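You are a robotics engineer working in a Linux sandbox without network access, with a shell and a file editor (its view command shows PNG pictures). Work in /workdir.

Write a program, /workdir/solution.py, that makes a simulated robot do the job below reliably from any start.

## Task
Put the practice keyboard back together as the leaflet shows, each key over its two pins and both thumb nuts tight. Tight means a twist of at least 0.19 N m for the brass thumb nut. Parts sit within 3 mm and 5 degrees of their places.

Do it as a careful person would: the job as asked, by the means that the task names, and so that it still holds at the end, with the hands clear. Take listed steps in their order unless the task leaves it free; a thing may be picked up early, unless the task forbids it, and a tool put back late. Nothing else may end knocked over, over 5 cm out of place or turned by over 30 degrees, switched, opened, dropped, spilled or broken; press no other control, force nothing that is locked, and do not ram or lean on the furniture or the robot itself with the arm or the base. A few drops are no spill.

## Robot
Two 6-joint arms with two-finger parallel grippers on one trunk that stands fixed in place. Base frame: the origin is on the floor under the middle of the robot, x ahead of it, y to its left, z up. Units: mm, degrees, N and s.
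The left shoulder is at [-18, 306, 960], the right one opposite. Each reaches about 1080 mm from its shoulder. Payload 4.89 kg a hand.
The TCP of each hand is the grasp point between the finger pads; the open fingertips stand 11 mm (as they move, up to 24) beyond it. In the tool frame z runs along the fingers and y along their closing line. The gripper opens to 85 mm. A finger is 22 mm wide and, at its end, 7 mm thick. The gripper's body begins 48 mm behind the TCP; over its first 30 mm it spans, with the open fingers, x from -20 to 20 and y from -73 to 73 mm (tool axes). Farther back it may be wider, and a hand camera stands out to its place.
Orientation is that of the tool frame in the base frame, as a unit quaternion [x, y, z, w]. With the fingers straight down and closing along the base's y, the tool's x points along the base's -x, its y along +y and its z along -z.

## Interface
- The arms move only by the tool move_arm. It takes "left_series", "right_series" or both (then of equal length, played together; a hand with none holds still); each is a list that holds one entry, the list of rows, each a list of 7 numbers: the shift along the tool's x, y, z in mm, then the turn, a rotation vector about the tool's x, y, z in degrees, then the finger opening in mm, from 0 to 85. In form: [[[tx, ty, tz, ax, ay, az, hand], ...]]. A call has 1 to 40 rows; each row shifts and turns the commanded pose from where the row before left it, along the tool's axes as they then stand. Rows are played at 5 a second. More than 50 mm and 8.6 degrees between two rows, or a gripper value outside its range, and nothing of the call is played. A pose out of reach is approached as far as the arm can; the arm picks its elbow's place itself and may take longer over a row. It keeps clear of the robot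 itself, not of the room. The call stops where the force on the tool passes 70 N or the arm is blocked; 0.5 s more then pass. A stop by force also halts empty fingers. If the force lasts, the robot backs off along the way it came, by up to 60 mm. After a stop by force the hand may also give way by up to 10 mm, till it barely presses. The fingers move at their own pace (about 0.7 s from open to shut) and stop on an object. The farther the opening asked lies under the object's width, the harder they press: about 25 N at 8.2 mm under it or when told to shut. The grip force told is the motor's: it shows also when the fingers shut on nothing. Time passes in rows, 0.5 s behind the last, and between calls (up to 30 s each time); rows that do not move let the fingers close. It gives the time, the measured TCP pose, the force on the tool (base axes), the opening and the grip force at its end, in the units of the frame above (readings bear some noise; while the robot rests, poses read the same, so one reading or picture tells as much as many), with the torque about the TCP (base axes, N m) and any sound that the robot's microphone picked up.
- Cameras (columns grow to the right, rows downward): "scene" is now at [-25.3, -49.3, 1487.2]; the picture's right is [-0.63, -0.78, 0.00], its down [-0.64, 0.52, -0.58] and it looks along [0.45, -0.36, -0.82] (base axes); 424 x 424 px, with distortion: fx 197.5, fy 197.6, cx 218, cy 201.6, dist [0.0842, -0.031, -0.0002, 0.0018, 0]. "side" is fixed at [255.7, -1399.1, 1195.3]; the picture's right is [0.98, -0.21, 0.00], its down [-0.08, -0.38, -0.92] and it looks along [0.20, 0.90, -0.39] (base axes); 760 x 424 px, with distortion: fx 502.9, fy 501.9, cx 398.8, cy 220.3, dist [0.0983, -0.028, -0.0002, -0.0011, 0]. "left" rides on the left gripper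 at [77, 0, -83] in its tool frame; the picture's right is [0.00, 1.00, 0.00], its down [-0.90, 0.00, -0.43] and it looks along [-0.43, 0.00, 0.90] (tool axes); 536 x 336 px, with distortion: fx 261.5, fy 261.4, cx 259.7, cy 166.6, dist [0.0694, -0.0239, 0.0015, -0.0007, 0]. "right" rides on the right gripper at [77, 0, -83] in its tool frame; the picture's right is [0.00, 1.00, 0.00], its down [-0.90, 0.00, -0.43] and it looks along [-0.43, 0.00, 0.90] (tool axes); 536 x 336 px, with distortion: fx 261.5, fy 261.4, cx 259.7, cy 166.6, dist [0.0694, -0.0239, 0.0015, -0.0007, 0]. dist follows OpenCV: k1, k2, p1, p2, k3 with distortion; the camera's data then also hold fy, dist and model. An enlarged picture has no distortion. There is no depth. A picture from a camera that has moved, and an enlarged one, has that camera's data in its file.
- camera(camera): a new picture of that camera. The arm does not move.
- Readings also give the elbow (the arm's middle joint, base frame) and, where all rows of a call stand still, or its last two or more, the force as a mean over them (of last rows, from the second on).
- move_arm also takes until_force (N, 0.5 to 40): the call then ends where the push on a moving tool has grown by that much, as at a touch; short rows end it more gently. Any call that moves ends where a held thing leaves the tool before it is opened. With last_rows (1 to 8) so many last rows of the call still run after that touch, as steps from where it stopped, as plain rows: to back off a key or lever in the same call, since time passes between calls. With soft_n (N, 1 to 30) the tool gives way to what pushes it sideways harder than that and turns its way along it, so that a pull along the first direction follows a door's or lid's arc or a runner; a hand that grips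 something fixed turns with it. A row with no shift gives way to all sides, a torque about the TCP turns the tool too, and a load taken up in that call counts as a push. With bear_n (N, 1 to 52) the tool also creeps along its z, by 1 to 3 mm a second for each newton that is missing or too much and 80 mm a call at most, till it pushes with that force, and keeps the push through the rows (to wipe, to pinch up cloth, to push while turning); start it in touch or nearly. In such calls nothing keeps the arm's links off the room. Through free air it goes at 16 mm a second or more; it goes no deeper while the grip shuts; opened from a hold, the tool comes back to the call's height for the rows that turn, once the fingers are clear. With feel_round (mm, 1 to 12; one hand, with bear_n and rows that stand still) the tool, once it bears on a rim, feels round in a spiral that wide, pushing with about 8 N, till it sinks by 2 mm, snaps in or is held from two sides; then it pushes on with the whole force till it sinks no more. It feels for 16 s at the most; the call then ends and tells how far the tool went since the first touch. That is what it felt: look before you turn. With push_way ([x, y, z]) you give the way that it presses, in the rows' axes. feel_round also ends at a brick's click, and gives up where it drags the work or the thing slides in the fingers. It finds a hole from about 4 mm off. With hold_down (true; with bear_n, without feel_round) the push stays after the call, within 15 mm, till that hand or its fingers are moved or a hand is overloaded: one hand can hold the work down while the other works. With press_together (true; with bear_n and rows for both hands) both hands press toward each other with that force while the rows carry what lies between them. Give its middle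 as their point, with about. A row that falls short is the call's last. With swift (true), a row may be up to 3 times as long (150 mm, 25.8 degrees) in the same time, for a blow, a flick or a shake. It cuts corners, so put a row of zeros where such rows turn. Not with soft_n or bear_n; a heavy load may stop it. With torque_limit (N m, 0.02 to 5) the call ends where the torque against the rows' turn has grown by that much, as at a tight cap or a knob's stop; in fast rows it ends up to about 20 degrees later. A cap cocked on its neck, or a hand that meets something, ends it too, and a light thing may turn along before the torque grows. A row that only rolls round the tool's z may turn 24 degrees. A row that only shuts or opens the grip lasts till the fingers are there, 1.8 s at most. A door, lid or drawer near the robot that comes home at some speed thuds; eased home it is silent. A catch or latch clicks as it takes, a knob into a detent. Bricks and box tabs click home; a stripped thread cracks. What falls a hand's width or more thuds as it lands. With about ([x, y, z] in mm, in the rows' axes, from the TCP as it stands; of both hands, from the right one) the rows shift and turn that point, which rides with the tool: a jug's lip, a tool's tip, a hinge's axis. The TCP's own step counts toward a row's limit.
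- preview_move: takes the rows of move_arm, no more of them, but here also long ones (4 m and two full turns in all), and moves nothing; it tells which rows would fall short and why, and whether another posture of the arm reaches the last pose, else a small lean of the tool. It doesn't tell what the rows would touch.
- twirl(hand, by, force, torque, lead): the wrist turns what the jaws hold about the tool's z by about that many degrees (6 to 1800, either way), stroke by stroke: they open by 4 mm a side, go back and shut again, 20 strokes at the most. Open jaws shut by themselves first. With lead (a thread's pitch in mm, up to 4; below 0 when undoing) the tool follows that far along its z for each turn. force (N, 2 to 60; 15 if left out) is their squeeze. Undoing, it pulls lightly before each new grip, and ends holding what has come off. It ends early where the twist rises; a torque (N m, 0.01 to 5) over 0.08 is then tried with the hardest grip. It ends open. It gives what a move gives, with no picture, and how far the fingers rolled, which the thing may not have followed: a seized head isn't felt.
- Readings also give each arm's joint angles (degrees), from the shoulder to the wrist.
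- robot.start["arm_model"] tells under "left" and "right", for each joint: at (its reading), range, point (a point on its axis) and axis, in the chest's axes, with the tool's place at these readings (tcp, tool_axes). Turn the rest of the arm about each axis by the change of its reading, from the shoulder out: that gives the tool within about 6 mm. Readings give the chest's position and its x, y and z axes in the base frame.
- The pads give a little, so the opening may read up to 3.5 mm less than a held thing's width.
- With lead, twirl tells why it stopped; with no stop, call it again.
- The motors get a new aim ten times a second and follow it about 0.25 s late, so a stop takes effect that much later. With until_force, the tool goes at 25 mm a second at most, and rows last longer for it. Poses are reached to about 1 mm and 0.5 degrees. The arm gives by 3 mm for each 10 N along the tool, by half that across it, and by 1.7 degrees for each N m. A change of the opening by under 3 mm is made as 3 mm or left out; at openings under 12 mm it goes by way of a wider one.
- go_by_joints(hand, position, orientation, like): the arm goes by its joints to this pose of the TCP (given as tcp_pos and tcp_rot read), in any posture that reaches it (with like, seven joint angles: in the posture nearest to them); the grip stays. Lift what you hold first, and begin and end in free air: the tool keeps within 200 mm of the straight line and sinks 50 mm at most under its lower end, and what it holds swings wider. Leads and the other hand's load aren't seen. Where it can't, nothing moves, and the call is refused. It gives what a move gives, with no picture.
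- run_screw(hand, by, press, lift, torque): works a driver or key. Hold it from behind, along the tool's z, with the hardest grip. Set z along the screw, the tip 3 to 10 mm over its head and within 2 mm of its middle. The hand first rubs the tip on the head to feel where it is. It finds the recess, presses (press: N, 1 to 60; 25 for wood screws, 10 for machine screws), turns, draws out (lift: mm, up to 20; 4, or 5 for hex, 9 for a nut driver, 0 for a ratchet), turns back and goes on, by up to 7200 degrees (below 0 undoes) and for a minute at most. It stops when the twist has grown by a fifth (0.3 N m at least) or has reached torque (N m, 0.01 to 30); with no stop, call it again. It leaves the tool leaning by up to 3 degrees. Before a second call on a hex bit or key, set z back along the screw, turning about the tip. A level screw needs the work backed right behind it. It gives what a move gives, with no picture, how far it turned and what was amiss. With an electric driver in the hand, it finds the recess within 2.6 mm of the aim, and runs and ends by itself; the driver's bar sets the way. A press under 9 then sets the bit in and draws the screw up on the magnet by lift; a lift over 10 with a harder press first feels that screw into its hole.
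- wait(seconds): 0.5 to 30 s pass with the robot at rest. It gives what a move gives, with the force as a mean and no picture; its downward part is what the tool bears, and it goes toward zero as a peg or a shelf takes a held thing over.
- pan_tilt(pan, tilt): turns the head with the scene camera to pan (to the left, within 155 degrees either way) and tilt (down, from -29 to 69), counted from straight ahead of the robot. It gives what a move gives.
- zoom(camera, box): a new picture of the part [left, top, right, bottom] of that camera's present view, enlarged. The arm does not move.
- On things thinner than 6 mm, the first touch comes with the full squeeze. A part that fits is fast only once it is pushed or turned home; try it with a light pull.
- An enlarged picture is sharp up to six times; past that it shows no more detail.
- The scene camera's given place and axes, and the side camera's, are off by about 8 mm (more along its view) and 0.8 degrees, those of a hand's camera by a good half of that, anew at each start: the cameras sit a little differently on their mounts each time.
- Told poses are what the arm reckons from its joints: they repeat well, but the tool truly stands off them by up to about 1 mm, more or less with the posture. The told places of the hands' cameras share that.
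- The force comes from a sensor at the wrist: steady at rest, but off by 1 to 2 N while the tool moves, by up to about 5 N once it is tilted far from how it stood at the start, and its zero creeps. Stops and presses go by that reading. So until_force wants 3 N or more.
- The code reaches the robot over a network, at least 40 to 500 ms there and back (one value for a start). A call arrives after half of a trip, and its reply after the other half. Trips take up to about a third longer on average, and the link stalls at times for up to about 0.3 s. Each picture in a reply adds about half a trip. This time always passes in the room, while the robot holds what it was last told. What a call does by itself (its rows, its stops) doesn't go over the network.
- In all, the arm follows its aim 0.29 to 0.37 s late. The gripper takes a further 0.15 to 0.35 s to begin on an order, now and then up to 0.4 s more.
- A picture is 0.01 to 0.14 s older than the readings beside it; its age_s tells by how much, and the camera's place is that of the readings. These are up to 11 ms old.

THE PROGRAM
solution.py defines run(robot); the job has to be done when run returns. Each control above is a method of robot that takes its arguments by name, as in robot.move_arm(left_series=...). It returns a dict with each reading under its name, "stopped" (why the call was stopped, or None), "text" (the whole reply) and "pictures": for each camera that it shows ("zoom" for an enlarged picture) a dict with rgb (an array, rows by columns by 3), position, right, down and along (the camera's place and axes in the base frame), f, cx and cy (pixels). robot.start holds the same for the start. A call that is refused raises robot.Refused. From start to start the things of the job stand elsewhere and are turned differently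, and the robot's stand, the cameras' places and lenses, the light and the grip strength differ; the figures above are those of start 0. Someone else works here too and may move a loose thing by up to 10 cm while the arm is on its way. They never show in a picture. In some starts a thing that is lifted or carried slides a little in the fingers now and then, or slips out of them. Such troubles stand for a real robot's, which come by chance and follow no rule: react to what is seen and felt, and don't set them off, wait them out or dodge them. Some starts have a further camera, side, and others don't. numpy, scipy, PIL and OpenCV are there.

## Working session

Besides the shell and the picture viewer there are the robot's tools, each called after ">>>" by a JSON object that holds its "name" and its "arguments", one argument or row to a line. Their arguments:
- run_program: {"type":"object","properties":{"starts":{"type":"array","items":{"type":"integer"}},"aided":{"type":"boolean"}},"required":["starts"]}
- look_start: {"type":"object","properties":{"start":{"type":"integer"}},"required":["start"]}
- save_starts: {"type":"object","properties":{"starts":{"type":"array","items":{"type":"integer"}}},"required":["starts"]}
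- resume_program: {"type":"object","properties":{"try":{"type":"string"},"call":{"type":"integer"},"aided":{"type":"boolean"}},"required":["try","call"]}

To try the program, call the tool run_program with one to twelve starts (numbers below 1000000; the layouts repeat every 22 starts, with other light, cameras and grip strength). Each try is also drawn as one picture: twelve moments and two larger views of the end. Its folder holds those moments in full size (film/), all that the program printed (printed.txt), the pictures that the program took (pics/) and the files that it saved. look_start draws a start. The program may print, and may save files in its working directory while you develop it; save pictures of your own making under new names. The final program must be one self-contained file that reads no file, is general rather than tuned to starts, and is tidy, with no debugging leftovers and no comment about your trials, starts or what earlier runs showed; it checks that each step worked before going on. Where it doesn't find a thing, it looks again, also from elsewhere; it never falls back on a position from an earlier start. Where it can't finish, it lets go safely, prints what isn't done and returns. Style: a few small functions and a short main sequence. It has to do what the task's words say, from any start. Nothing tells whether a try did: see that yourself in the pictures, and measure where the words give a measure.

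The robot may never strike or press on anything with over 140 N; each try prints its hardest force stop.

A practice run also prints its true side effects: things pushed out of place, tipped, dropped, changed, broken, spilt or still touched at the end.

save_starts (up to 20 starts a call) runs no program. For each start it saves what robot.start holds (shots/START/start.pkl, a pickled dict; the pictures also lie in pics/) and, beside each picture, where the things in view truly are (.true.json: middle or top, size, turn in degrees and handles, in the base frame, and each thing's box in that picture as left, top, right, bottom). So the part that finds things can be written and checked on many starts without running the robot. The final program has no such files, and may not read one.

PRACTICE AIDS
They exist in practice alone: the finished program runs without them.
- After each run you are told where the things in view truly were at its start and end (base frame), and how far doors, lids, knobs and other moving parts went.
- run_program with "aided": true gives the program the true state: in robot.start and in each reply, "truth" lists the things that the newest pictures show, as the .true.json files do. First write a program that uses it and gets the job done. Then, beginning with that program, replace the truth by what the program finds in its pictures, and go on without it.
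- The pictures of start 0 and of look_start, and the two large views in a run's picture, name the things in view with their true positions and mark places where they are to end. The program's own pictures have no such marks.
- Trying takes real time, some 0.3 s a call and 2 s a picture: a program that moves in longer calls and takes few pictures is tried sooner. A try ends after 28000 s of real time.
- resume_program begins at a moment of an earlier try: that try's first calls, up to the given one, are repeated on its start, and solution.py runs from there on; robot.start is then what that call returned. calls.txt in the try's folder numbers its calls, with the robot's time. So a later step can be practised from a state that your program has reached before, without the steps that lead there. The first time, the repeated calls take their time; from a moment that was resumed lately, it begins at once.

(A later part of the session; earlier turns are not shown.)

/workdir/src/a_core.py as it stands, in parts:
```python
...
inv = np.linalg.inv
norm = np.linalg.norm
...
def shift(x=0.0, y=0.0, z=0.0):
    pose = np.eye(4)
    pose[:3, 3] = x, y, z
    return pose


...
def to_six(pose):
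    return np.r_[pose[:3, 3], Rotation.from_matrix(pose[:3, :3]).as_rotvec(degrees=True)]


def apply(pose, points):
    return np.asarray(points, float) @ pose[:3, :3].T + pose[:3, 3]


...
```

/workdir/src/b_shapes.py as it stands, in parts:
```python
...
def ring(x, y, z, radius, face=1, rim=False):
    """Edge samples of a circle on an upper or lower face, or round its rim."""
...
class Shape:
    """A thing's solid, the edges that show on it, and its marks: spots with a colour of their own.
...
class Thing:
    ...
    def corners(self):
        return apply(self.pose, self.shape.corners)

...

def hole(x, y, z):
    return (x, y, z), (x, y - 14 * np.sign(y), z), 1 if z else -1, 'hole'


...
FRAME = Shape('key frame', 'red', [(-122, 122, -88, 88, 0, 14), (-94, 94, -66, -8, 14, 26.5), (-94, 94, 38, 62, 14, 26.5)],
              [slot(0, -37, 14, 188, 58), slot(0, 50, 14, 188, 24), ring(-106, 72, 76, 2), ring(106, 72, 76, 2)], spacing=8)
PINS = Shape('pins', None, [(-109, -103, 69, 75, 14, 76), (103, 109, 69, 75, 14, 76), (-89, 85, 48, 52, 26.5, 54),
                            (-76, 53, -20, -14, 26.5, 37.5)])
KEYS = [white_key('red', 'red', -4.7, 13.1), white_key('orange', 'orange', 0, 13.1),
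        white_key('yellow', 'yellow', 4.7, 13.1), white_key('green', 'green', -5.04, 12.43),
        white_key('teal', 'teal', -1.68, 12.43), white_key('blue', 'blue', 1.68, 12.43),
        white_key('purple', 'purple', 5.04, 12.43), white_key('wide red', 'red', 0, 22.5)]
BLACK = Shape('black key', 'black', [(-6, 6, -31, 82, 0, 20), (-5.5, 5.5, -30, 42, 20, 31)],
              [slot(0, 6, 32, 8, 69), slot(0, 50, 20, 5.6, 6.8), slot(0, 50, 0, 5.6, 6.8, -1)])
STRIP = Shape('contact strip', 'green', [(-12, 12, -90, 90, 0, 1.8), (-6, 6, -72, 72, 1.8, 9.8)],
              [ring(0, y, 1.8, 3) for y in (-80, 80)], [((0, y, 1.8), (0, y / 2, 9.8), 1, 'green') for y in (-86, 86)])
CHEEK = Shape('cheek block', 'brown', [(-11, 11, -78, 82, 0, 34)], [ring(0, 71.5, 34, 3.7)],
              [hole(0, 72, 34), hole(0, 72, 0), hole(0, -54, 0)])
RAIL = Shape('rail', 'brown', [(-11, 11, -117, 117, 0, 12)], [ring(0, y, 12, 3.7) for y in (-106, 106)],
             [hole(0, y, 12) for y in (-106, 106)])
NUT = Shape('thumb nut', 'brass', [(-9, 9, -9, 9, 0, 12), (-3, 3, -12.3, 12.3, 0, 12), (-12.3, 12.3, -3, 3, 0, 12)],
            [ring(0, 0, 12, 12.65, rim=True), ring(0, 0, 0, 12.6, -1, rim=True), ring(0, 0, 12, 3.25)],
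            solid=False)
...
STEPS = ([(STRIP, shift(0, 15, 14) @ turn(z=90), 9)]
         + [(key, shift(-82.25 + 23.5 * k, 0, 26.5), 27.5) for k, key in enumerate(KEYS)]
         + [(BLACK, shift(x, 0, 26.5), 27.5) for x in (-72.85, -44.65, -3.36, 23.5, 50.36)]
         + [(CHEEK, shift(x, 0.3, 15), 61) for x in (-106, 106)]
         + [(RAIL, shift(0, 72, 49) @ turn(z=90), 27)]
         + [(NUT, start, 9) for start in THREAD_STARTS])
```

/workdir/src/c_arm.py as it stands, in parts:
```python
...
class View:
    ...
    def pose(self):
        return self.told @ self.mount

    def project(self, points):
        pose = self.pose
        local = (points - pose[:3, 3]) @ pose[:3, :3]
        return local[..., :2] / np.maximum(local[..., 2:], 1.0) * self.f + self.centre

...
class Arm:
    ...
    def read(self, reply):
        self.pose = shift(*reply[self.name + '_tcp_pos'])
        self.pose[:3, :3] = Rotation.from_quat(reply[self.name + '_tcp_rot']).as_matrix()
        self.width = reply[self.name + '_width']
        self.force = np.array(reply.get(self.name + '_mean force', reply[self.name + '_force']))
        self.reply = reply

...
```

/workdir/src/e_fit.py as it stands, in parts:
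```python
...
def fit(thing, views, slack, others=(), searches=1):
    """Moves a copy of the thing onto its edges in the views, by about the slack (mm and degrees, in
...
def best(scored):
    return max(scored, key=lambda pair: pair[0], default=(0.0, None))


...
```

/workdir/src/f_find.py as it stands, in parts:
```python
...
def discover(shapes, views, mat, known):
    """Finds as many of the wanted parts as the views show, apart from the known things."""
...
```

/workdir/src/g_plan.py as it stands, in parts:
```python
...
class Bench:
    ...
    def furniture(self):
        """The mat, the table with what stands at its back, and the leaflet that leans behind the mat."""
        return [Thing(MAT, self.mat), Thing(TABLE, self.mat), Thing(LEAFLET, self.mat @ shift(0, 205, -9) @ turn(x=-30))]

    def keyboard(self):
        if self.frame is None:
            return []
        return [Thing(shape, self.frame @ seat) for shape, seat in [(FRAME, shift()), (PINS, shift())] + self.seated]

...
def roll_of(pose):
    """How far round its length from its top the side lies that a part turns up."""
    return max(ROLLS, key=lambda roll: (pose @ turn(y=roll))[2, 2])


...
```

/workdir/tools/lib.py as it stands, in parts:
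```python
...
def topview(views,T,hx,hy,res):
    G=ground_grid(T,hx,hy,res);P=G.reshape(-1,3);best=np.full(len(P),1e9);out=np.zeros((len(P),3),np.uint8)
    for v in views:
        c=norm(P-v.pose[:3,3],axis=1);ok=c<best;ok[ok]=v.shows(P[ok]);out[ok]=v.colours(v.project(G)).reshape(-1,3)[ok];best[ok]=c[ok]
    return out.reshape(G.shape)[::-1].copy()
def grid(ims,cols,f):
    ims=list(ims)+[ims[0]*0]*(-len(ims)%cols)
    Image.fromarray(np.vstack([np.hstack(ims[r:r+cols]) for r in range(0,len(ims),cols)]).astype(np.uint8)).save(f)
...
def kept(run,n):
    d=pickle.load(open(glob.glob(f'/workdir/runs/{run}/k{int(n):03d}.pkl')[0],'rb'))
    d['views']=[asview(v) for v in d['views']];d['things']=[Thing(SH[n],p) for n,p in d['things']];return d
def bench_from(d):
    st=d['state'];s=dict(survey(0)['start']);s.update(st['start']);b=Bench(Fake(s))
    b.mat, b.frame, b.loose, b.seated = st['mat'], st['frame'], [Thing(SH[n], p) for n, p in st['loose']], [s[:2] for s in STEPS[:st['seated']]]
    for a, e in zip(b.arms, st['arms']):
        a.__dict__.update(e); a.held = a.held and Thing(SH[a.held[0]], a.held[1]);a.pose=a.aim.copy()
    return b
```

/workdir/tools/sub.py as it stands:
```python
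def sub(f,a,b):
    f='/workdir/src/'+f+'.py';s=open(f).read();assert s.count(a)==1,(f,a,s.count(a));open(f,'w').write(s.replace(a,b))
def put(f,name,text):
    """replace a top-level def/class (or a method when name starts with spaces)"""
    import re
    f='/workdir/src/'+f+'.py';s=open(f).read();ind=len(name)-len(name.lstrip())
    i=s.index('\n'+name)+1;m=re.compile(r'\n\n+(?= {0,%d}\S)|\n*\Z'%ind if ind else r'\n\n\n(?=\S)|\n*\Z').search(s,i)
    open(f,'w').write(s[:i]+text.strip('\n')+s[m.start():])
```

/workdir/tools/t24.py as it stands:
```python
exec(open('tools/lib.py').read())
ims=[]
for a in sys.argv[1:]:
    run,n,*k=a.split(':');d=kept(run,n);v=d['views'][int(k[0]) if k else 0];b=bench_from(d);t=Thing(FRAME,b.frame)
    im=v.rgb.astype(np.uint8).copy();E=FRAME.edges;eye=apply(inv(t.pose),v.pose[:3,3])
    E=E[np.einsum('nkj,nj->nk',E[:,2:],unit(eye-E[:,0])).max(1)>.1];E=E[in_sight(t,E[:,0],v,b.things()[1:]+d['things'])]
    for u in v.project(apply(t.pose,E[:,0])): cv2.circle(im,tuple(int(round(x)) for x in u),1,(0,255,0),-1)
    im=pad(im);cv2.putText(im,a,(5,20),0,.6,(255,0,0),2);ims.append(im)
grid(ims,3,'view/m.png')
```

```bash
cd /workdir && cp -r src bak/v3 && grep -n "STEP\|frame\|TROUBLE\|lowered\|seated" runs/019_start1/log.txt | cut -c1-150 | sed -n '60,175p'
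```

```text
153:[302|626|721] === STEP 7 purple dot key #61
156:[314|647|744] TROUBLE the purple dot key is not where it was expected []
160:[362|740|833] TROUBLE the purple dot key is not where it was expected []
166:[377|769|864]    frame 0.78 [ 0.68  0.22  0.9   0.11 -0.04 -0.2 ]
169:[379|771|868]    frame 0.8 [-0.03 -0.15  0.08 -0.02  0.01  0.07]
171:[380|776|878] lowered 1.9 drop 3.5 [ 0.   0.  -0.1]
172:[388|793|898]    frame 0.82 [-0.3  -0.28 -1.46 -0.07  0.09  0.13]
173:[388|793|898] seated 0.86 [-0.11  0.12  0.24 -0.09  0.34  0.5 ] [0.83 0.25 0.42] #71
174:[388|793|898] === STEP 8 wide red dot key #72
180:[403|826|938]    frame 0.75 [ 0.48  0.36  0.65  0.18  0.02 -0.25]
183:[405|828|942]    frame 0.78 [ 0.42 -0.07  0.09  0.   -0.    0.15]
185:[406|832|948] lowered 1.1 drop 6.5 [-0.1  0.3  0.2]
186:[414|850|965]    frame 0.7 [-1.14 -0.26  0.37 -0.01 -0.02  0.13]
187:[414|850|965] seated 0.87 [ 0.44 -0.3  -0.35 -0.07  0.2  -0.42] [1.12 0.38 0.49] #77
188:[414|850|965] === STEP 9 black key #78
194:[427|874|993]    frame 0.58 [-0.01 -0.4  -0.68 -0.09 -0.   -0.23]
197:[429|877|997]    frame 0.78 [ 0.56  0.75  0.31 -0.01  0.01  0.19]
199:[430|882|1005] lowered 3.0 drop 0.5 [-0.3 -0.9  0.5]
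200:[436|891|1016]    frame 0.79 [-0.35 -0.1   0.12 -0.14 -0.03 -0.02]
201:[436|891|1016] seated 0.73 [-0.06 -0.16 -0.69 -0.32 -0.62 -0.04] [0.41 0.17 1.22] #83
202:[436|891|1016] === STEP 10 black key #84
208:[449|915|1042]    frame 0.73 [-0.11 -0.49 -0.06 -0.04 -0.   -0.11]
211:[451|918|1046]    frame 0.81 [ 0.47  0.34 -0.16 -0.02  0.01  0.09]
214:[453|920|1049]    frame 0.81 [-0.16 -0.09  0.02 -0.02  0.01  0.01]
216:[454|925|1056] lowered 2.8 drop 0.5 [-0.1 -0.4  0.9]
217:[460|934|1068]    frame 0.76 [-0.24  0.31  0.77  0.16  0.02  0.09]
218:[460|934|1068] seated 0.73 [ 0.25  0.71 -0.85 -0.49 -0.43 -0.38] [0.8  1.02 1.6 ] #90
219:[460|934|1068] === STEP 11 black key #91
225:[473|958|1100]    frame 0.74 [-0.11 -0.65 -0.66 -0.04 -0.01 -0.17]
228:[475|961|1104]    frame 0.84 [ 0.01  0.48  0.09 -0.02  0.01  0.05]
230:[476|965|1111] lowered 2.9 drop 0.5 [ 0.3 -1.   0.6]
231:[482|974|1121]    frame 0.81 [ 0.    0.1   0.34  0.   -0.01 -0.06]
232:[482|974|1121] seated 0.72 [-0.1  -0.32 -0.69 -0.74 -0.26 -0.34] [0.42 0.36 1.78] #96
233:[482|974|1121] === STEP 12 black key #97
239:[495|999|1154]    frame 0.81 [ 0.05 -0.1  -0.43 -0.04 -0.02 -0.  ]
242:[497|1001|1158]    frame 0.79 [-0.04 -0.13 -0.03 -0.07 -0.02  0.04]
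244:[498|1006|1167] lowered 1.5 drop 1.5 [ 0.6 -0.4  0.2]
245:[504|1015|1180]    frame 0.79 [ 0.    0.21  0.37  0.   -0.02 -0.03]
246:[504|1015|1181] seated 0.73 [ 0.59 -0.83 -1.34 -0.53  0.13 -0.07] [0.73 0.84 2.11] #102
247:[504|1015|1181] === STEP 13 black key #103
253:[517|1039|1212]    frame 0.81 [-0.03 -0.29  0.22 -0.    0.    0.01]
256:[519|1042|1216]    frame 0.87 [ 0.19  0.23 -0.12 -0.01 -0.01  0.01]
258:[520|1046|1229] lowered 2.0 drop 3.5 [ 0.3 -0.8  1.3]
259:[526|1055|1244]    frame 0.85 [-0.09 -0.01 -0.23 -0.02  0.01 -0.01]
260:[526|1055|1244] seated 0.74 [ 0.19 -0.57 -0.95 -0.43 -0.8  -0.12] [0.37 0.58 1.66] #108
261:[526|1055|1244] === STEP 14 cheek block #109
267:[541|1086|1282]    frame 0.82 [-0.    0.01  0.    0.    0.   -0.05]
270:[543|1089|1286]    frame 0.81 [ 0.    0.07  0.    0.   -0.    0.02]
273:[544|1091|1292] lowered -53.1 drop 5 [-0.1  0.7 -1.1]
275:[546|1092|1298]    frame 0.8 [ 0.   -0.07 -0.   -0.    0.   -0.02]
278:[548|1095|1302]    frame 0.81 [ 0.   -0.2  -0.   -0.   -0.    0.01]
281:[549|1097|1309] lowered -53.2 drop 5 [-1.  -0.4 -1.5]
283:[551|1099|1312]    frame 0.82 [ 0.    0.34  0.    0.   -0.    0.01]
286:[553|1101|1316]    frame 0.81 [ 0.   -0.25 -0.    0.   -0.    0.03]
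289:[555|1103|1320]    frame 0.81 [-0.    0.06  0.    0.    0.   -0.04]
292:[557|1105|1324]    frame 0.81 [-0.    0.14  0.    0.   -0.    0.  ]
295:[559|1107|1328]    frame 0.81 [ 0.   -0.14 -0.   -0.   -0.    0.  ]
298:[561|1110|1332]    frame 0.81 [-0.    0.06  0.    0.    0.   -0.  ]
300:[562|1117|1357] lowered -0.4 drop 5 [0.7 0.5 0. ]
301:[563|1120|1366] TROUBLE the cheek block does not go over its pins [array([-106.03,    9.72,  134.01])]
309:[585|1167|1423]    frame 0.83 [ 0.25  0.15 -0.    0.   -0.    0.19]
312:[587|1169|1426]    frame 0.81 [ 0.4  -0.02 -0.    0.   -0.    0.01]
314:[588|1177|1437] lowered 0.7 drop 5 [ 0.5 -1.3 -0.3]
315:[594|1186|1447]    frame 0.72 [-0.39  0.03 -0.63  0.01 -0.1  -0.17]
316:[594|1186|1447] seated 0.81 [ 0.5  -0.08 -0.01  0.09  0.62 -0.06] [0.96 0.15 0.26] #126
317:[594|1186|1447] === STEP 15 cheek block #127
323:[609|1215|1478]    frame 0.81 [-0.    0.07  0.    0.   -0.    0.01]
326:[611|1217|1482]    frame 0.81 [-0.   -0.09 -0.   -0.    0.   -0.  ]
329:[612|1220|1488] lowered -53.3 drop 5 [-0.3 -0.2 -0.5]
331:[614|1221|1492]    frame 0.81 [ 0.   -0.03 -0.   -0.   -0.    0.01]
334:[616|1223|1495]    frame 0.81 [-0.    0.12  0.    0.    0.   -0.01]
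337:[618|1225|1498]    frame 0.81 [ 0.   -0.03 -0.   -0.   -0.    0.02]
340:[619|1228|1504] lowered -54.5 drop 5 [ 0.5 -0.5  0.9]
342:[621|1229|1508]    frame 0.81 [-0.    0.03  0.    0.    0.   -0.02]
345:[623|1232|1512]    frame 0.81 [ 0.    0.05  0.    0.   -0.    0.02]
348:[624|1234|1518] lowered -53.4 drop 5 [ 0.3 -0.4 -0.8]
349:[625|1236|1521] TROUBLE the cheek block does not go over its pins [array([105.79,  11.35, 133.27])]
357:[649|1289|1578]    frame 0.82 [-0.   -0.07 -0.   -0.    0.   -0.02]
360:[651|1292|1582]    frame 0.81 [ 0.   -0.02 -0.   -0.   -0.    0.01]
363:[652|1297|1596] lowered -25.4 drop 5 [0.2 0.  0.4]
365:[654|1299|1605]    frame 0.81 [-0.    0.19  0.    0.    0.   -0.01]
368:[656|1301|1608]    frame 0.81 [-0.   -0.07 -0.   -0.    0.   -0.  ]
371:[658|1303|1611]    frame 0.81 [ 0.   -0.22 -0.   -0.   -0.    0.02]
374:[660|1305|1614]    frame 0.81 [ 0.    0.02  0.    0.   -0.    0.02]
377:[661|1308|1620] lowered -52.9 drop 5 [ 1.   0.1 -2.3]
379:[663|1310|1625]    frame 0.82 [-0.   -0.02 -0.   -0.    0.   -0.03]
382:[665|1312|1628]    frame 0.81 [-0.    0.08  0.    0.   -0.    0.01]
385:[666|1314|1635] lowered -52.9 drop 5 [ 0.1 -0.6 -0.9]
386:[667|1316|1637] TROUBLE the cheek block does not go over its pins [array([105.74,  10.67, 132.37])]
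394:[691|1370|1695]    frame 0.82 [ 0.    0.15  0.    0.   -0.    0.01]
397:[693|1372|1699]    frame 0.81 [ 0.   -0.06 -0.   -0.   -0.    0.02]
400:[694|1378|1711] lowered -26.5 drop 5 [-0.1  0.   0.7]
402:[696|1380|1718]    frame 0.82 [-0.    0.1   0.    0.    0.   -0.04]
405:[698|1382|1722]    frame 0.82 [ 0.   -0.09 -0.   -0.   -0.    0.03]
408:[700|1384|1725]    frame 0.82 [-0.   -0.29 -0.   -0.   -0.    0.  ]
411:[702|1386|1729]    frame 0.81 [-0.    0.28  0.    0.    0.   -0.01]
414:[703|1392|1748] lowered -25.7 drop 5 [ 0.3 -0.4  0.5]
416:[705|1394|1756]    frame 0.81 [-0.  -0.2 -0.  -0.   0.  -0. ]
419:[707|1396|1760]    frame 0.81 [ 0.    0.03  0.    0.   -0.    0.01]
422:[709|1398|1763]    frame 0.81 [-0.    0.04  0.    0.    0.   -0.01]
425:[710|1404|1781] lowered -26.0 drop 5 [ 0.  -0.3  0.2]
426:[711|1406|1785] TROUBLE the cheek block does not go over its pins [array([106.08,   9.23, 132.77])]
433:[735|1460|1837]    frame 0.82 [ 0.    0.27  0.    0.   -0.    0.  ]
436:[737|1462|1840]    frame 0.81 [ 0.    0.04  0.    0.   -0.    0.  ]
439:[739|1464|1843]    frame 0.81 [-0.   -0.07 -0.   -0.    0.   -0.03]
442:[741|1466|1846]    frame 0.81 [-0.   -0.29 -0.   -0.   -0.    0.  ]
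445:[743|1468|1849]    frame 0.81 [ 0.   -0.01 -0.   -0.   -0.    0.  ]
447:[744|1475|1858] lowered 0.6 drop 5 [-0.1  0.2 -1. ]
448:[752|1492|1875]    frame 0.58 [ 0.    0.09  0.    0.   -0.    0.03]
449:[752|1492|1875] seated 0.87 [-0.94 -0.31 -0.49  0.12  0.62 -0.03] [0.99 0.38 0.77] #165
450:[752|1492|1875] === STEP 16 rail #166
461:[780|1548|1935]    frame 0.77 [ 0.6  -0.01  0.01  0.   -0.01  0.09]
464:[782|1550|1938]    frame 0.75 [ 0.02  0.17  0.01  0.   -0.01 -0.05]
467:[784|1552|1941]    frame 0.77 [ 0.17 -0.15 -0.    0.   -0.    0.07]
470:[786|1554|1944]    frame 0.75 [-1.63 -1.29 -0.01 -0.    0.   -0.1 ]
473:[788|1556|1947]    frame 0.7 [ 0.17  0.79  0.   -0.    0.01 -0.06]
```

```bash
cd /workdir && sed -n '262,272p;318,323p;451,480p' runs/019_start1/log.txt | cut -c1-120 | grep "#"; tail -30 runs/019_start1/log.txt | cut -c1-140 | grep "#"
```

```text
[532|1068|1256] close 1.06 [-0.21  0.19  0.49  0.14  0.54  0.13] at [-433.  165.   18.] 0 #110
[535|1074|1264] pregrasp left (10, 7, 180, 0, 0, 0) 14 0.8 [ 0.16 -0.37  0.39  0.15 -0.01 -0.13] #111
[541|1086|1282]    held 0.82 0.84 [ 0.4   0.05  0.    0.08  0.05 -0.05] #112
[543|1089|1286]    held 0.81 0.83 [ 0.67 -0.1  -0.08  0.28  0.04 -0.02] #113
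[600|1199|1459] close 1.03 [  -0.2    -0.06   33.71   -0.37 -179.56    0.58] at [-358.  180.   18.] 0 #128
[603|1204|1464] pregrasp left (10, 7, 180, 0, 0, 0) 14 0.84 [ 0.31 -0.73 -0.07 -0.09 -0.03 -0.1 ] #129
[609|1215|1478]    held 0.82 0.8 [0.25 0.74 0.8  0.5  0.02 0.01] #130
[756|1498|1880] close 1.1 [ 0.58  0.79 -0.59 -0.42  1.56 -0.25] at [345.  76.   6.] 0 #167
[759|1506|1890] pregrasp right (40, 7, 180, -45, 0, 0) 14 0.82 [-0.11 -1.55  0.3   0.21  0.07  0.14] #168
[771|1531|1917] close 1.08 [-0.93  1.7   0.58 -0.11 -0.23 -0.23] at [258. -40.   7.] 0 #169
[774|1537|1922] pregrasp right (40, 9, 180, 0, 0, 0) 14 0.81 [-0.46 -0.33 -0.05 -0.24 -0.01 -0.1 ] #170
[780|1548|1935]    held 0.73 0.74 [-0.33  0.08 -1.08  0.05 -0.01 -0.16] #171
[782|1550|1938]    held 0.68 0.7 [ 0.15 -0.   -0.01 -0.04  0.   -0.23] #172
[784|1552|1941]    held 0.67 0.69 [-0.13  0.08 -0.01  0.02 -0.01 -0.26] #173
[786|1554|1944]    held 0.7 0.72 [-0.08 -0.   -0.01 -0.05 -0.   -0.19] #174
[788|1556|1947]    held 0.67 0.69 [-0.12  0.06 -0.01  0.   -0.   -0.15] #175
[791|1560|1957]    held 0.71 0.72 [ 0.28 -0.14 -0.    0.02  0.   -0.14] #176
[793|1562|1961]    held 0.69 0.7 [-0.23 -0.07 -0.01  0.   -0.   -0.09] #177
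[972|1854|2363]    held 0.65 0.65 [ 0.37 -0.97  0.   -0.01 -0.   -0.  ] #227
[974|1859|2372]    held 0.62 0.61 [-0.13 -1.28  0.   -0.01  0.01 -0.  ] #228
[976|1864|2381]    held 0.62 0.61 [ 0.38 -1.29  0.   -0.02 -0.    0.  ] #229
[978|1869|2390]    held 0.63 0.63 [ 0.37 -1.22 -0.   -0.02  0.    0.  ] #230
[980|1873|2399]    held 0.6 0.6 [ 0.3  -1.02 -0.   -0.01  0.    0.  ] #231
```

```bash
cd /workdir && export OMP_NUM_THREADS=1 && python tools/t24.py 019_start1:95 019_start1:113 019_start1:130 019_start1:174 019_start1:229 019_start1:75
```

```text
(no output)
```

View /workdir/view/m.png

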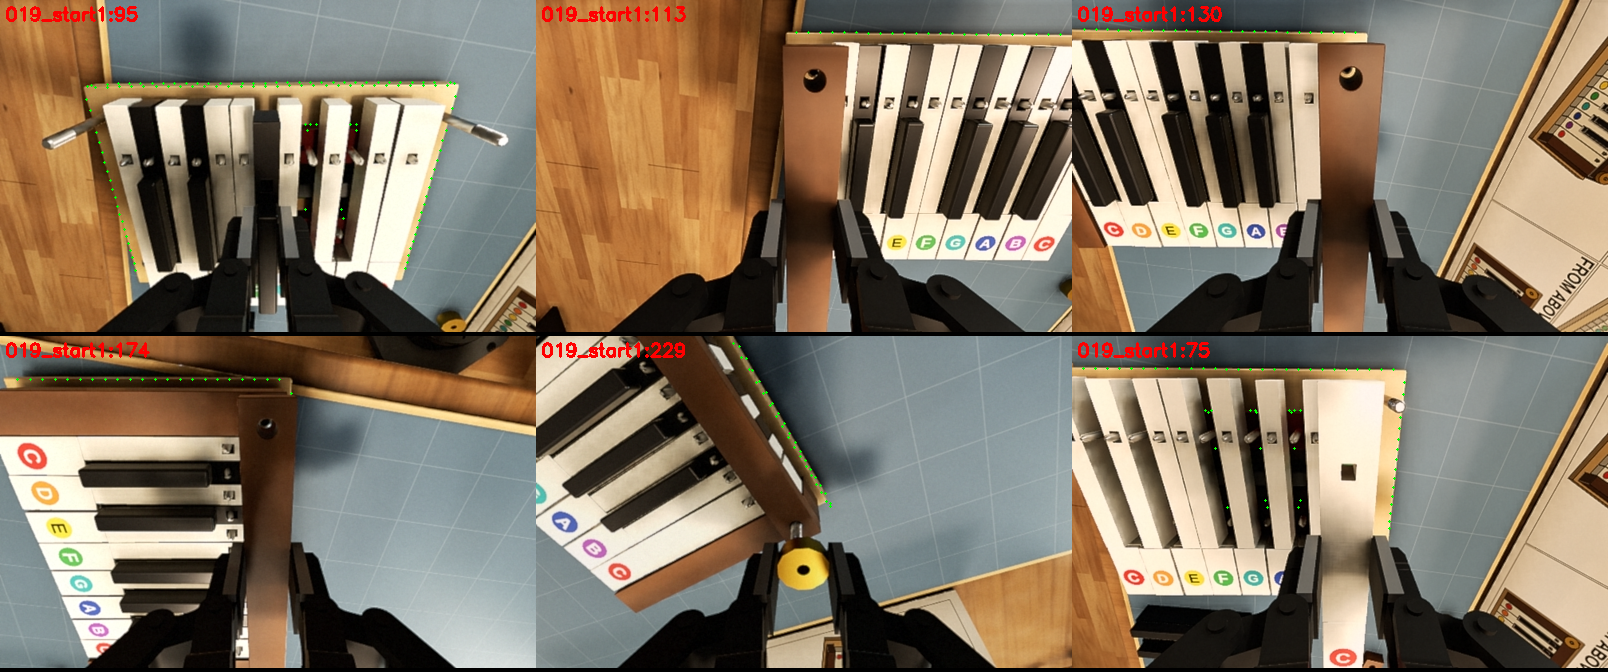

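```bash
cd /workdir/tools && cat > /tmp/e1.py <<'EOF'
from sub import *
sub('b_shapes','''def hole(x, y, z):''','''def joined(parts):
    """One shape for things that lie square to each other, or nearly so."""
    boxes = [np.sort(apply(part.pose, corners([box])), 0)[3:5].T.ravel() for part in parts for box in part.shape.boxes]
    lines = [part.shape.edges @ part.pose[:3, :3].T + np.outer((1, 0, 0, 0), part.pose[:3, 3]) for part in parts]
    return Shape('keyboard', None, boxes, lines, solid=False)


def hole(x, y, z):''')
EOF
python /tmp/e1.py 2>&1 || (cp /tmp/e1.py . && python e1.py); cd /workdir; cat > tools/t26.py <<'EOF'
exec(open('tools/lib.py').read())
# replay frame tracking with the composite
for s in sys.argv[1:]:
    parts=[Thing(FRAME,shift())];built=joined(parts);frame=None;f0=None;out=[]
    for f in sorted(glob.glob(f'runs/019_start{s}/k*.pkl')):
        n=int(f[-7:-4]);d=kept(f'019_start{s}',n);t=d['text'].split()
        if t[0] not in('held','seated'): continue
        if frame is None: f0=frame=d['state']['frame']
        k=d['state']['seated']
        if k>=len(STEPS): break
        if norm(d['things'][0].middle-frame[:3,3])>190: continue
        t0=time.time()
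        sup,fr=fit(Thing(built,frame),d['views'],(3,3,.7,.15,.15,1),[Thing(PINS,frame)]+d['things'])
        dt=time.time()-t0
        false=max(fit(Thing(built,frame@shift(x,y)),d['views'],(3,3,.7,.15,.15,1),[Thing(PINS,frame)]+d['things'])[0] for x,y in((14,0),(-24,0),(40,0),(0,15),(20,-30)))
        if sup>.45: frame=fr.pose
        e=to_six(inv(f0)@fr.pose);eo=to_six(inv(f0)@d['state']['frame'])
        out.append((k,t[0][0],sup,false,*e[[0,1,2,5]],*eo[[0,1]],dt))
        if t[0]=='seated' and len(parts)==k+1:
            shape,seat,_=STEPS[k]
            su,seen=best(fit(Thing(shape,frame@shift(z=z)@seat),d['views'],(1,1,3,2,1,.5),[Thing(built,frame),Thing(PINS,frame)],2) for z in(0,6))
            parts.append(Thing(shape,inv(frame)@seen.pose));built=joined(parts)
    print('start',s)
    for k in sorted({o[0] for o in out}):
        for w in 'hs':
            a=np.array([o[2:] for o in out if o[:2]==(k,w)])
            if len(a) and (k%3==0 or k>13): print(k,w,len(a),'sup %.2f false %.2f'%(a[:,0].min(),a[:,1].max()),a[:,2:6].mean(0),'sd',a[:,2:4].std(0),'old',a[:,6:8].mean(0),'%.2f'%a[:,8].max())
EOF
export OMP_NUM_THREADS=1; python tools/t26.py 1
```

```text
Traceback (most recent call last):
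  File "/tmp/e1.py", line 1, in <module>
    from sub import *
ModuleNotFoundError: No module named 'sub'
start 1
0 h 4 sup 0.81 false 0.74 [1.06 0.01 0.14 0.02] sd [0.53 0.12] old [0.73 0.01] 0.02
0 s 1 sup 0.76 false 0.61 [ 0.11  0.08  0.54 -0.01] sd [0. 0.] old [0.11 0.08] 0.04
3 h 2 sup 0.80 false 0.55 [ 1.15 -0.07  0.34 -0.11] sd [0.11 0.06] old [0.53 0.09] 0.04
3 s 1 sup 0.78 false 0.47 [0.09 0.16 0.   0.06] sd [0. 0.] old [0.2  0.17] 0.06
6 h 2 sup 0.80 false 0.48 [ 0.96 -0.11  0.51 -0.09] sd [0.08 0.07] old [ 0.34 -0.01] 0.03
6 s 1 sup 0.87 false 0.47 [-0.01  0.03  0.6   0.05] sd [0. 0.] old [0.04 0.02] 0.04
9 h 2 sup 0.78 false 0.49 [ 0.43 -0.    0.14 -0.02] sd [0.22 0.1 ] old [ 0.14 -0.35] 0.03
9 s 1 sup 0.82 false 0.47 [ 0.37 -0.01 -0.11  0.01] sd [0. 0.] old [0.34 0.1 ] 0.05
12 h 2 sup 0.69 false 0.44 [ 0.35 -0.16  0.34 -0.03] sd [0.06 0.  ] old [0.24 0.06] 0.08
12 s 1 sup 0.83 false 0.51 [ 0.2   0.05  0.23 -0.02] sd [0. 0.] old [0.23 0.08] 0.09
14 h 12 sup 0.74 false 0.55 [ 1.05 -0.1   0.11 -0.15] sd [0.29 0.12] old [0.33 0.03] 0.08
14 s 1 sup 0.71 false 0.51 [0.7  0.17 0.03 0.02] sd [0. 0.] old [0.57 0.18] 0.07
15 h 29 sup 0.70 false 0.51 [ 0.84 -0.02  0.93  0.09] sd [0.17 0.12] old [0.57 0.23] 0.08
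15 s 1 sup 0.83 false 0.57 [-0.08 -0.1   0.44 -0.04] sd [0. 0.] old [0.57 0.17] 0.05
16 h 37 sup 0.73 false 0.52 [ 0.5  -0.25  0.08 -0.23] sd [0.31 0.23] old [ 0.17 -1.41] 0.06
16 s 2 sup 0.72 false 0.47 [ 0.25 -0.47  0.05 -0.02] sd [0.01 0.06] old [-1.76  0.15] 0.13
17 h 2 sup 0.67 false 0.52 [ 0.57 -0.07  0.31  0.03] sd [0.06 0.09] old [-0.09 -0.18] 0.03
17 s 1 sup 0.72 false 0.54 [0.25 0.82 0.71 0.17] sd [0. 0.] old [0.19 0.9 ] 0.05
18 h 5 sup 0.69 false 0.50 [ 0.22  0.34  0.75 -0.19] sd [0.05 0.11] old [-40.31  -4.58] 0.05
```

```bash
cd /workdir && export OMP_NUM_THREADS=1; grep -n "held\|lowered" runs/019_start1/log.txt | awk -F'] ' '{print $2 $3}' | awk '/#11[2-9]|#1[2-6][0-9]|lowered/' | sed -n '15,70p' | awk '/lowered/{print prev, $0} {prev=$NF}' | cut -c1-60
cat > tools/t27.py <<'EOF'
exec(open('tools/lib.py').read())
ims=[]
for n in sys.argv[2:]:
    d=kept(sys.argv[1],n);v=d['views'][0];t=d['things'][0];F=d['state']['frame']
    c=v.project(apply(t.pose,[0,72,34]));h=22;sc=6
    M=np.array([[sc,0,-(c[0]-h)*sc],[0,sc,-(c[1]-h)*sc]])
    im=cv2.warpAffine((255*(v.rgb/255)**.55).astype(np.uint8),M,(2*h*sc,2*h*sc),flags=cv2.INTER_CUBIC)
    sx=np.sign(apply(inv(F),t.middle)[0])
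    for P,col in((apply(F,ring(106*sx,72,76,2)[:,0]),(0,255,0)),(apply(t.pose,ring(0,72,0,3.5)[:,0]),(255,0,255)),(apply(t.pose,ring(0,71.5,34,3.7)[:,0]),(0,255,255))):
        for u in v.project(P): cv2.circle(im,tuple(int(round(x)) for x in M@[*u,1]),1,col,-1)
    cv2.putText(im,n,(5,20),0,.6,(255,0,0),2);ims.append(im)
grid(ims,6,'view/m.png')
EOF
```

```text
 lowered 2.9 drop 0.5 [ 0.3 -1.   0.6]
0.6] lowered 1.5 drop 1.5 [ 0.6 -0.4  0.2]
0.2] lowered 2.0 drop 3.5 [ 0.3 -0.8  1.3]
-0.02#113 lowered -53.1 drop 5 [-0.1  0.7 -1.1]
-0.16#115 lowered -53.2 drop 5 [-1.  -0.4 -1.5]
-0.15#121 lowered -0.4 drop 5 [0.7 0.5 0. ]
0.39#125 lowered 0.7 drop 5 [ 0.5 -1.3 -0.3]
#131 lowered -53.3 drop 5 [-0.3 -0.2 -0.5]
#134 lowered -54.5 drop 5 [ 0.5 -0.5  0.9]
-0.02#136 lowered -53.4 drop 5 [ 0.3 -0.4 -0.8]
0.17#140 lowered -25.4 drop 5 [0.2 0.  0.4]
0.06#144 lowered -52.9 drop 5 [ 1.   0.1 -2.3]
0.02#146 lowered -52.9 drop 5 [ 0.1 -0.6 -0.9]
-0.06#150 lowered -26.5 drop 5 [-0.1  0.   0.7]
#154 lowered -25.7 drop 5 [ 0.3 -0.4  0.5]
-0.07#157 lowered -26.0 drop 5 [ 0.  -0.3  0.2]
```

```bash
cd /workdir && export OMP_NUM_THREADS=1; python tools/t27.py 019_start1 113 115 121 125 131 134 136 140 144 146 150 164
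```

```text
(no output)
```

View /workdir/view/m.png

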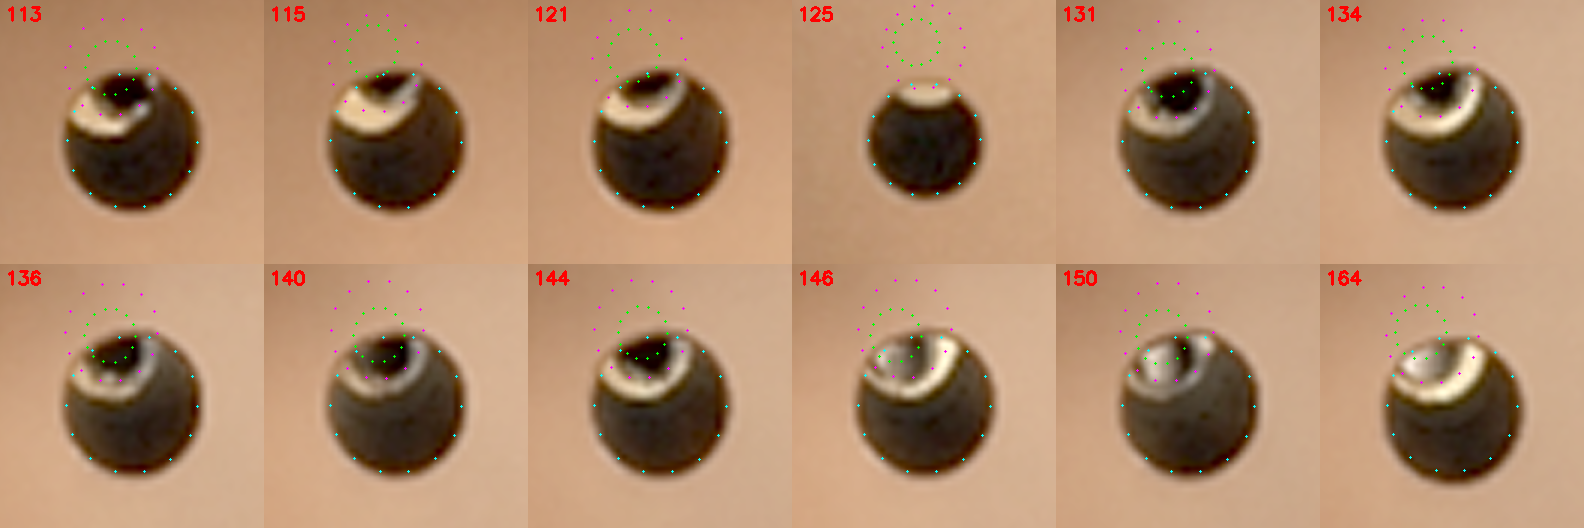

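```bash
cd /workdir && cat > tools/low.py <<'EOF'
import sys,glob,re
for f in sorted(glob.glob(f'/workdir/runs/{sys.argv[1]}*/log.txt'),key=lambda f:int(re.findall(r'start(\d+)',f)[0])):
    out={};step=''
    for l in open(f):
        t=l.split('] ',1)[-1].split()
        if 'STEP' in t: step=t[2]
        if t and t[0]=='lowered':
            v=float(t[1]);out.setdefault(step,[]).append('ok' if v>0 else '%.0f'%(-v+max(float(t[3])+1.5,4)))
    print(f.split('/')[3],len(out),' '.join(f"<{k}>{','.join(v)}" for k,v in out.items() if v!=['ok']))
EOF
python tools/low.py 019; python tools/low.py 01[4-8]
```

```text
019_start0 17 
019_start1 18 <4>20,20,19,ok <14>60,60,7,ok <15>60,61,60,32,59,59,33,32,32,ok <16>26,ok,26,24,26,26,26,ok <17>8
019_start2 15 <4>20,ok <8>20,ok <11>21,19,ok <14>59,ok
019_start9 0 
019_start12 17 
019_start13 12 <7>19,ok <8>20,ok
019_start14 13 <8>20,19,18,19,ok <10>19,21,19,20,21,27,ok <11>20,21,19,ok <12>21,22,20,ok,19,19,ok
019_start17 18 <11>21,ok <14>6,ok <16>ok,ok <17>9Traceback (most recent call last):
  File "/workdir/tools/low.py", line 8, in <module>
    v=float(t[1]);out.setdefault(step,[]).append('ok' if v>0 else '%.0f'%(-v+max(float(t[3])+1.5,4)))
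ValueError: could not convert string to float: '['
```

```bash
cd /workdir && export OMP_NUM_THREADS=1; grep -n "STEP\|close \|TROUBLE\|stock\|seated\|gone" runs/019_start14/log.txt | cut -c1-140 | sed -n '1,42p'; cat tools/t12.py; cat tools/t5.py
```

```text
3:[50|94|162] stock 19 sought 19 #1
4:[50|94|162] === STEP 0 contact strip #2
5:[54|125|187] close 1.13 [ 0.25  0.6   0.36 -0.06  1.07 -0.26] at [348.   8.   5.] 0 #3
26:[78|162|236] seated 0.84 [-0.19  0.59  0.28  0.03  0.08  0.16] [0.43 0.62 0.35] #10
27:[78|162|236] === STEP 1 red dot key #11
28:[82|168|243] close 1.14 [ 0.33 -0.33  0.56 -0.06 -0.8  -0.02] at [-330.  -95.   10.] 0 #12
40:[104|217|293] seated 0.87 [-0.38  0.13  0.17  0.11 -0.28 -0.12] [0.64 0.15 0.35] #16
41:[104|217|293] === STEP 2 orange dot key #17
42:[110|230|304] close 1.17 [-0.25  0.53  0.4  -0.11 -0.8  -0.01] at [-275.   96.   10.] 0 #18
54:[130|271|347] seated 0.9 [-0.24 -0.02  0.04  0.01 -0.17 -0.2 ] [0.57 0.06 0.08] #22
55:[130|271|347] === STEP 3 yellow dot key #23
56:[134|276|353] close 0.45 [   3.96    0.84    5.35   10.41    0.49 -176.79] at [-53. 202.  10.] -90 #24
57:[140|283|360] stock 19 sought 1 #25
58:[140|283|360] TROUBLE the yellow dot key is not where it was expected []
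59:[148|301|377] close 0.73 [-0.3  -0.42 -0.1  -0.04 -0.96 -0.01] at [-219.   95.   10.] 0 #26
74:[170|344|423] seated 0.9 [-0.36  0.96  0.24  0.13 -0.18  0.58] [1.25 1.07 0.46] #31
75:[170|344|423] === STEP 4 green dot key #32
76:[174|351|429] close 1.0 [ 0.53 -0.34  0.94  0.06 -1.15 -0.03] at [-218.  -95.   11.] 0 #33
94:[200|403|483] seated 0.91 [-0.3   0.9   0.86  0.14  0.07 -0.1 ] [0.44 0.93 1.08] #39
95:[200|403|483] === STEP 5 teal dot key #40
96:[206|416|493] close 1.13 [ 0.17  0.45  0.36 -0.12 -1.57  0.09] at [-331.   95.   10.] 0 #41
108:[226|458|534] seated 0.89 [-0.55  0.5   0.55  0.16 -0.12  0.13] [0.78 0.52 0.78] #45
109:[226|458|534] === STEP 6 blue dot key #46
110:[232|472|544] close 1.16 [-0.34 -0.47  0.72 -0.18  0.13  0.07] at [-387.  -95.   10.] 0 #47
122:[252|512|585] seated 0.89 [-0.06 -0.38  0.31  0.07  0.09  0.24] [0.39 0.45 0.41] #51
123:[252|512|585] === STEP 7 purple dot key #52
124:[258|526|596] close 0.67 [-1.77  0.52 -0.56  0.52  2.49 -1.57] at [-500. -117.    3.] -90 #53
128:[263|536|606] TROUBLE the fingers met something on their way to the purple dot key []
129:[270|547|618] close 0.66 [ 0.51  0.06 -0.06 -0.01 -0.13 -0.03] at [-500. -117.    3.] -90 #55
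133:[275|558|627] TROUBLE the fingers met something on their way to the purple dot key []
134:[282|569|638] close 0.71 [-0.45 -0.42  0.11  0.3   0.54  0.67] at [-500. -117.    3.] -90 #57
138:[287|580|647] TROUBLE the fingers met something on their way to the purple dot key []
139:[294|591|658] close 0.67 [  5.23   0.57  20.83   7.35 175.12  -0.48] at [-501. -117.   -3.] 90 #59
146:[308|627|700] TROUBLE the fingers met something on their way to the purple dot key [array([-105.27,  104.91,  144.03])]
150:[321|668|748] TROUBLE the right arm was stopped in row 35 (right hand): the force on the tool passed its limit at 87 N (the readings are
151:[328|679|757] close 0.78 [   0.95   -0.35   19.62   -0.44 -179.9     0.02] at [-220.  -80.   12.] -90 #62
162:[365|766|859] close 0.47 [-0.75 -3.92  0.22 -0.32 -0.58 -0.3 ] at [-219.  -96.   10.] 0 #65
163:[371|773|870] stock 19 sought 1 #66
164:[371|773|870] TROUBLE the purple dot key is not where it was expected []
165:[377|783|883] close 0.68 [ 0.06 -0.11  0.01  0.08 -0.31  0.07] at [-218.  -96.   10.] 0 #67
177:[399|837|942] seated 0.85 [-0.11 -0.84  0.22  0.17 -0.12 -0.32] [0.59 0.96 0.49] #71
178:[399|837|942] === STEP 8 wide red dot key #72
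exec(open('tools/lib.py').read())
ALL=KEYS+[BLACK]*5+[STRIP,CHEEK,CHEEK,RAIL,NUT,NUT]
ims=[]
for i in map(int,sys.argv[1:]):
    d=survey(i);V=[v for v in d['views'] if v.tag=='survey' and v.arm in d['frames']];mat=d['matfit'];t0=time.time()
    s,F=spot_frame(V,mat)
    leaf=Thing(Shape('l',None,[(-165,335,203,400,-9,20)]),mat)
    found=discover(ALL,V,mat,[F,leaf]);miss=list(ALL);bad=[]
    for t in found:
        miss.remove(t.shape);c=[x for x in d['truth'] if x['name']==t.shape.name]
        if c and t.shape is not CHEEK:
            x=min(c,key=lambda x:norm(t.middle-x['centre']));e=norm(t.middle-x['centre']);dy=(heading(t.pose[:3,1])-90-x['yaw']+180)%360-180
            if t.shape is STRIP: dy=dy%180-90
            if e>3 or abs(dy)>2: bad.append((t.shape.name,round(e),round(dy)))
    print(i,'frame %.2f'%s,'%.1fs'%(time.time()-t0),'missing',[m.name for m in miss],'bad',bad,'low',[(t.shape.name[:6],'%.2f'%t.score) for t in found if t.score<.58],'tilt',[(t.shape.name[:6],round(angle(t.pose[:3,2],UP))) for t in found if angle(t.pose[:3,2],UP)>6])
    pickle.dump([(t.shape.name,t.pose) for t in [F]+found],open(f'cal/found{i}.pkl','wb'))
exec(open('tools/lib.py').read())
ims=[]
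for i in map(int,sys.argv[1:]):
    d=survey(i);V=[v for v in d['views'] if v.tag=='survey']
    im=topview(V,at_height(d['mat'],765),560,290,1.4);cv2.putText(im,str(i),(5,25),0,.9,(255,255,0),2);ims.append(im)
grid(ims,2,'view/m.png')
```

```bash
cd /workdir && export OMP_NUM_THREADS=1; cat > tools/t28.py <<'EOF'
exec(open('tools/lib.py').read())
ALL=KEYS+[BLACK]*5+[STRIP,CHEEK,CHEEK,RAIL,NUT,NUT]
ims=[]
for a in sys.argv[1:]:
    run,n=a.split(':');d=kept(run,n);b=bench_from(d);V=d['views']
    t0=time.time();found=discover([s for s,*_ in STEPS[d['state']['seated']:]],V,b.mat,b.keyboard()+b.furniture()[2:])
    print(a,'%.0fs'%(time.time()-t0),len(V),[(t.shape.name[:6],'%.2f'%t.score,apply(inv(b.mat),t.middle)[:2].round().tolist(),roll_of(t.pose)) for t in found if t.shape in KEYS or t.score<.6])
    T=b.mat@shift(z=10);im=topview(V,T,560,290,1.4)
    for t in found:
        p=apply(inv(T),t.middle);cv2.putText(im,t.shape.name[:3],(int((p[0]+560)/1.4)-10,int((290-p[1])/1.4)),0,.45,(255,0,0),1)
    ims.append(im)
grid(ims,2,'view/m.png')
EOF
python tools/t28.py 019_start14:1 019_start1:1 019_start13:1 019_start9:1
```

```text
019_start14:1 18s 10 [('red do', '1.09', [-330.0, -94.0], 0), ('wide r', '1.09', [-274.0, -94.0], 0), ('teal d', '1.06', [-331.0, 95.0], 0), ('orange', '1.06', [-275.0, 95.0], 0), ('blue d', '1.06', [-386.0, -94.0], 0), ('green ', '0.96', [-218.0, -94.0], 0), ('purple', '0.95', [-501.0, -117.0], -90), ('yellow', '0.48', [-50.0, 200.0], 90)]
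019_start1:1 18s 10 [('teal d', '1.11', [-292.0, 95.0], 0), ('orange', '1.10', [-236.0, 95.0], 0), ('wide r', '1.05', [-236.0, -95.0], 0), ('blue d', '1.04', [-348.0, -95.0], 0), ('red do', '1.03', [-292.0, -95.0], 0), ('yellow', '1.03', [-418.0, -119.0], 0), ('green ', '0.83', [-180.0, -95.0], 0), ('purple', '0.47', [-84.0, 196.0], 90)]
019_start13:1 18s 9 [('wide r', '1.08', [-206.0, -86.0], 0), ('red do', '1.07', [-292.0, -94.0], 0), ('yellow', '1.05', [-404.0, -94.0], 0), ('orange', '1.03', [-236.0, 95.0], 0), ('blue d', '1.03', [-348.0, -95.0], 0), ('teal d', '1.01', [-292.0, 95.0], 0), ('green ', '0.97', [-111.0, -132.0], 0), ('purple', '0.53', [-70.0, 191.0], -90), ('black ', '0.59', [276.0, -106.0], 0)]
019_start9:1 13s 10 [('blue d', '1.11', [-348.0, -94.0], 0), ('yellow', '1.10', [-404.0, -94.0], 0), ('red do', '1.08', [-292.0, -94.0], 0), ('wide r', '1.07', [-236.0, -94.0], 0), ('orange', '1.06', [-236.0, 96.0], 0), ('purple', '0.95', [-180.0, 96.0], 0), ('green ', '0.87', [-180.0, -94.0], 0), ('teal d', '0.75', [-457.0, -85.0], 90)]
```

View /workdir/view/m.png

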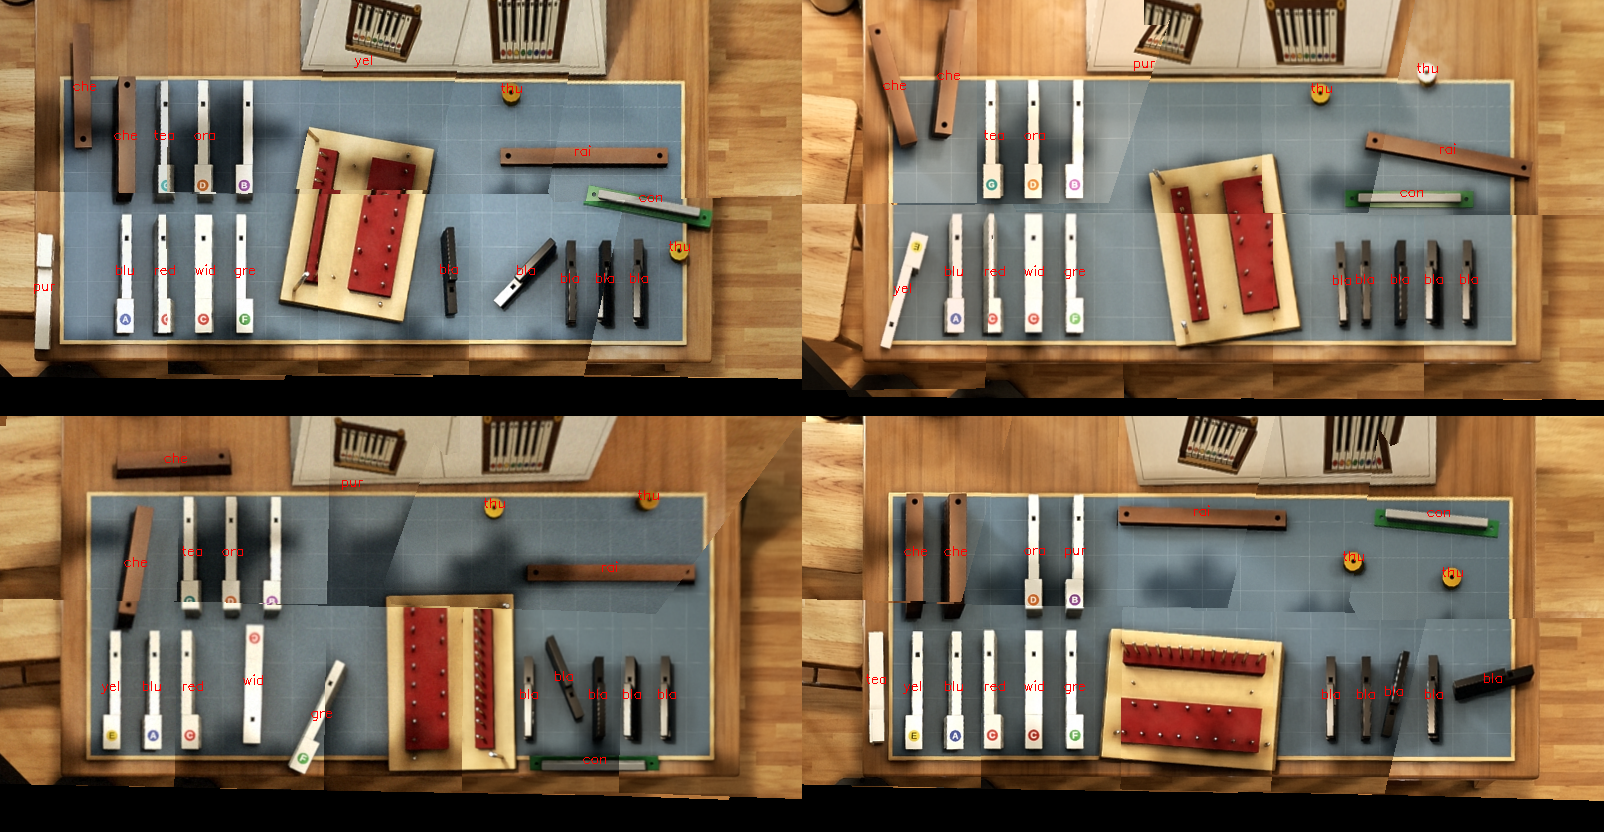

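```bash
cd /workdir && grep -h "   !" runs/01[4-9]*/log.txt | grep -v "as was asked\|torque asked" | sed 's/^\[[^]]*\]//' | cut -c1-170 | sed 's/[0-9]\+/N/g' | sort | uniq -c | sort -rn | head; grep -n -B3 -A3 "leaves\|left the\|out of the" runs/01[4-9]*/log.txt | grep -v "frame\|miss" | cut -c1-190 | head -50
```

```text
      7     ! twirl the jaws are shut, and hold nothing []
      3     ! move_arm stopped in row N (right hand): it sank and bears again, or is held from two sides; the commanded pos []
      2     ! twirl the grip shut on nothing []
      1     ! move_arm stopped in row N (right hand): the force on the tool passed its limit at N N (the readings are fro []
      1     ! move_arm None ['heard: thud']
```

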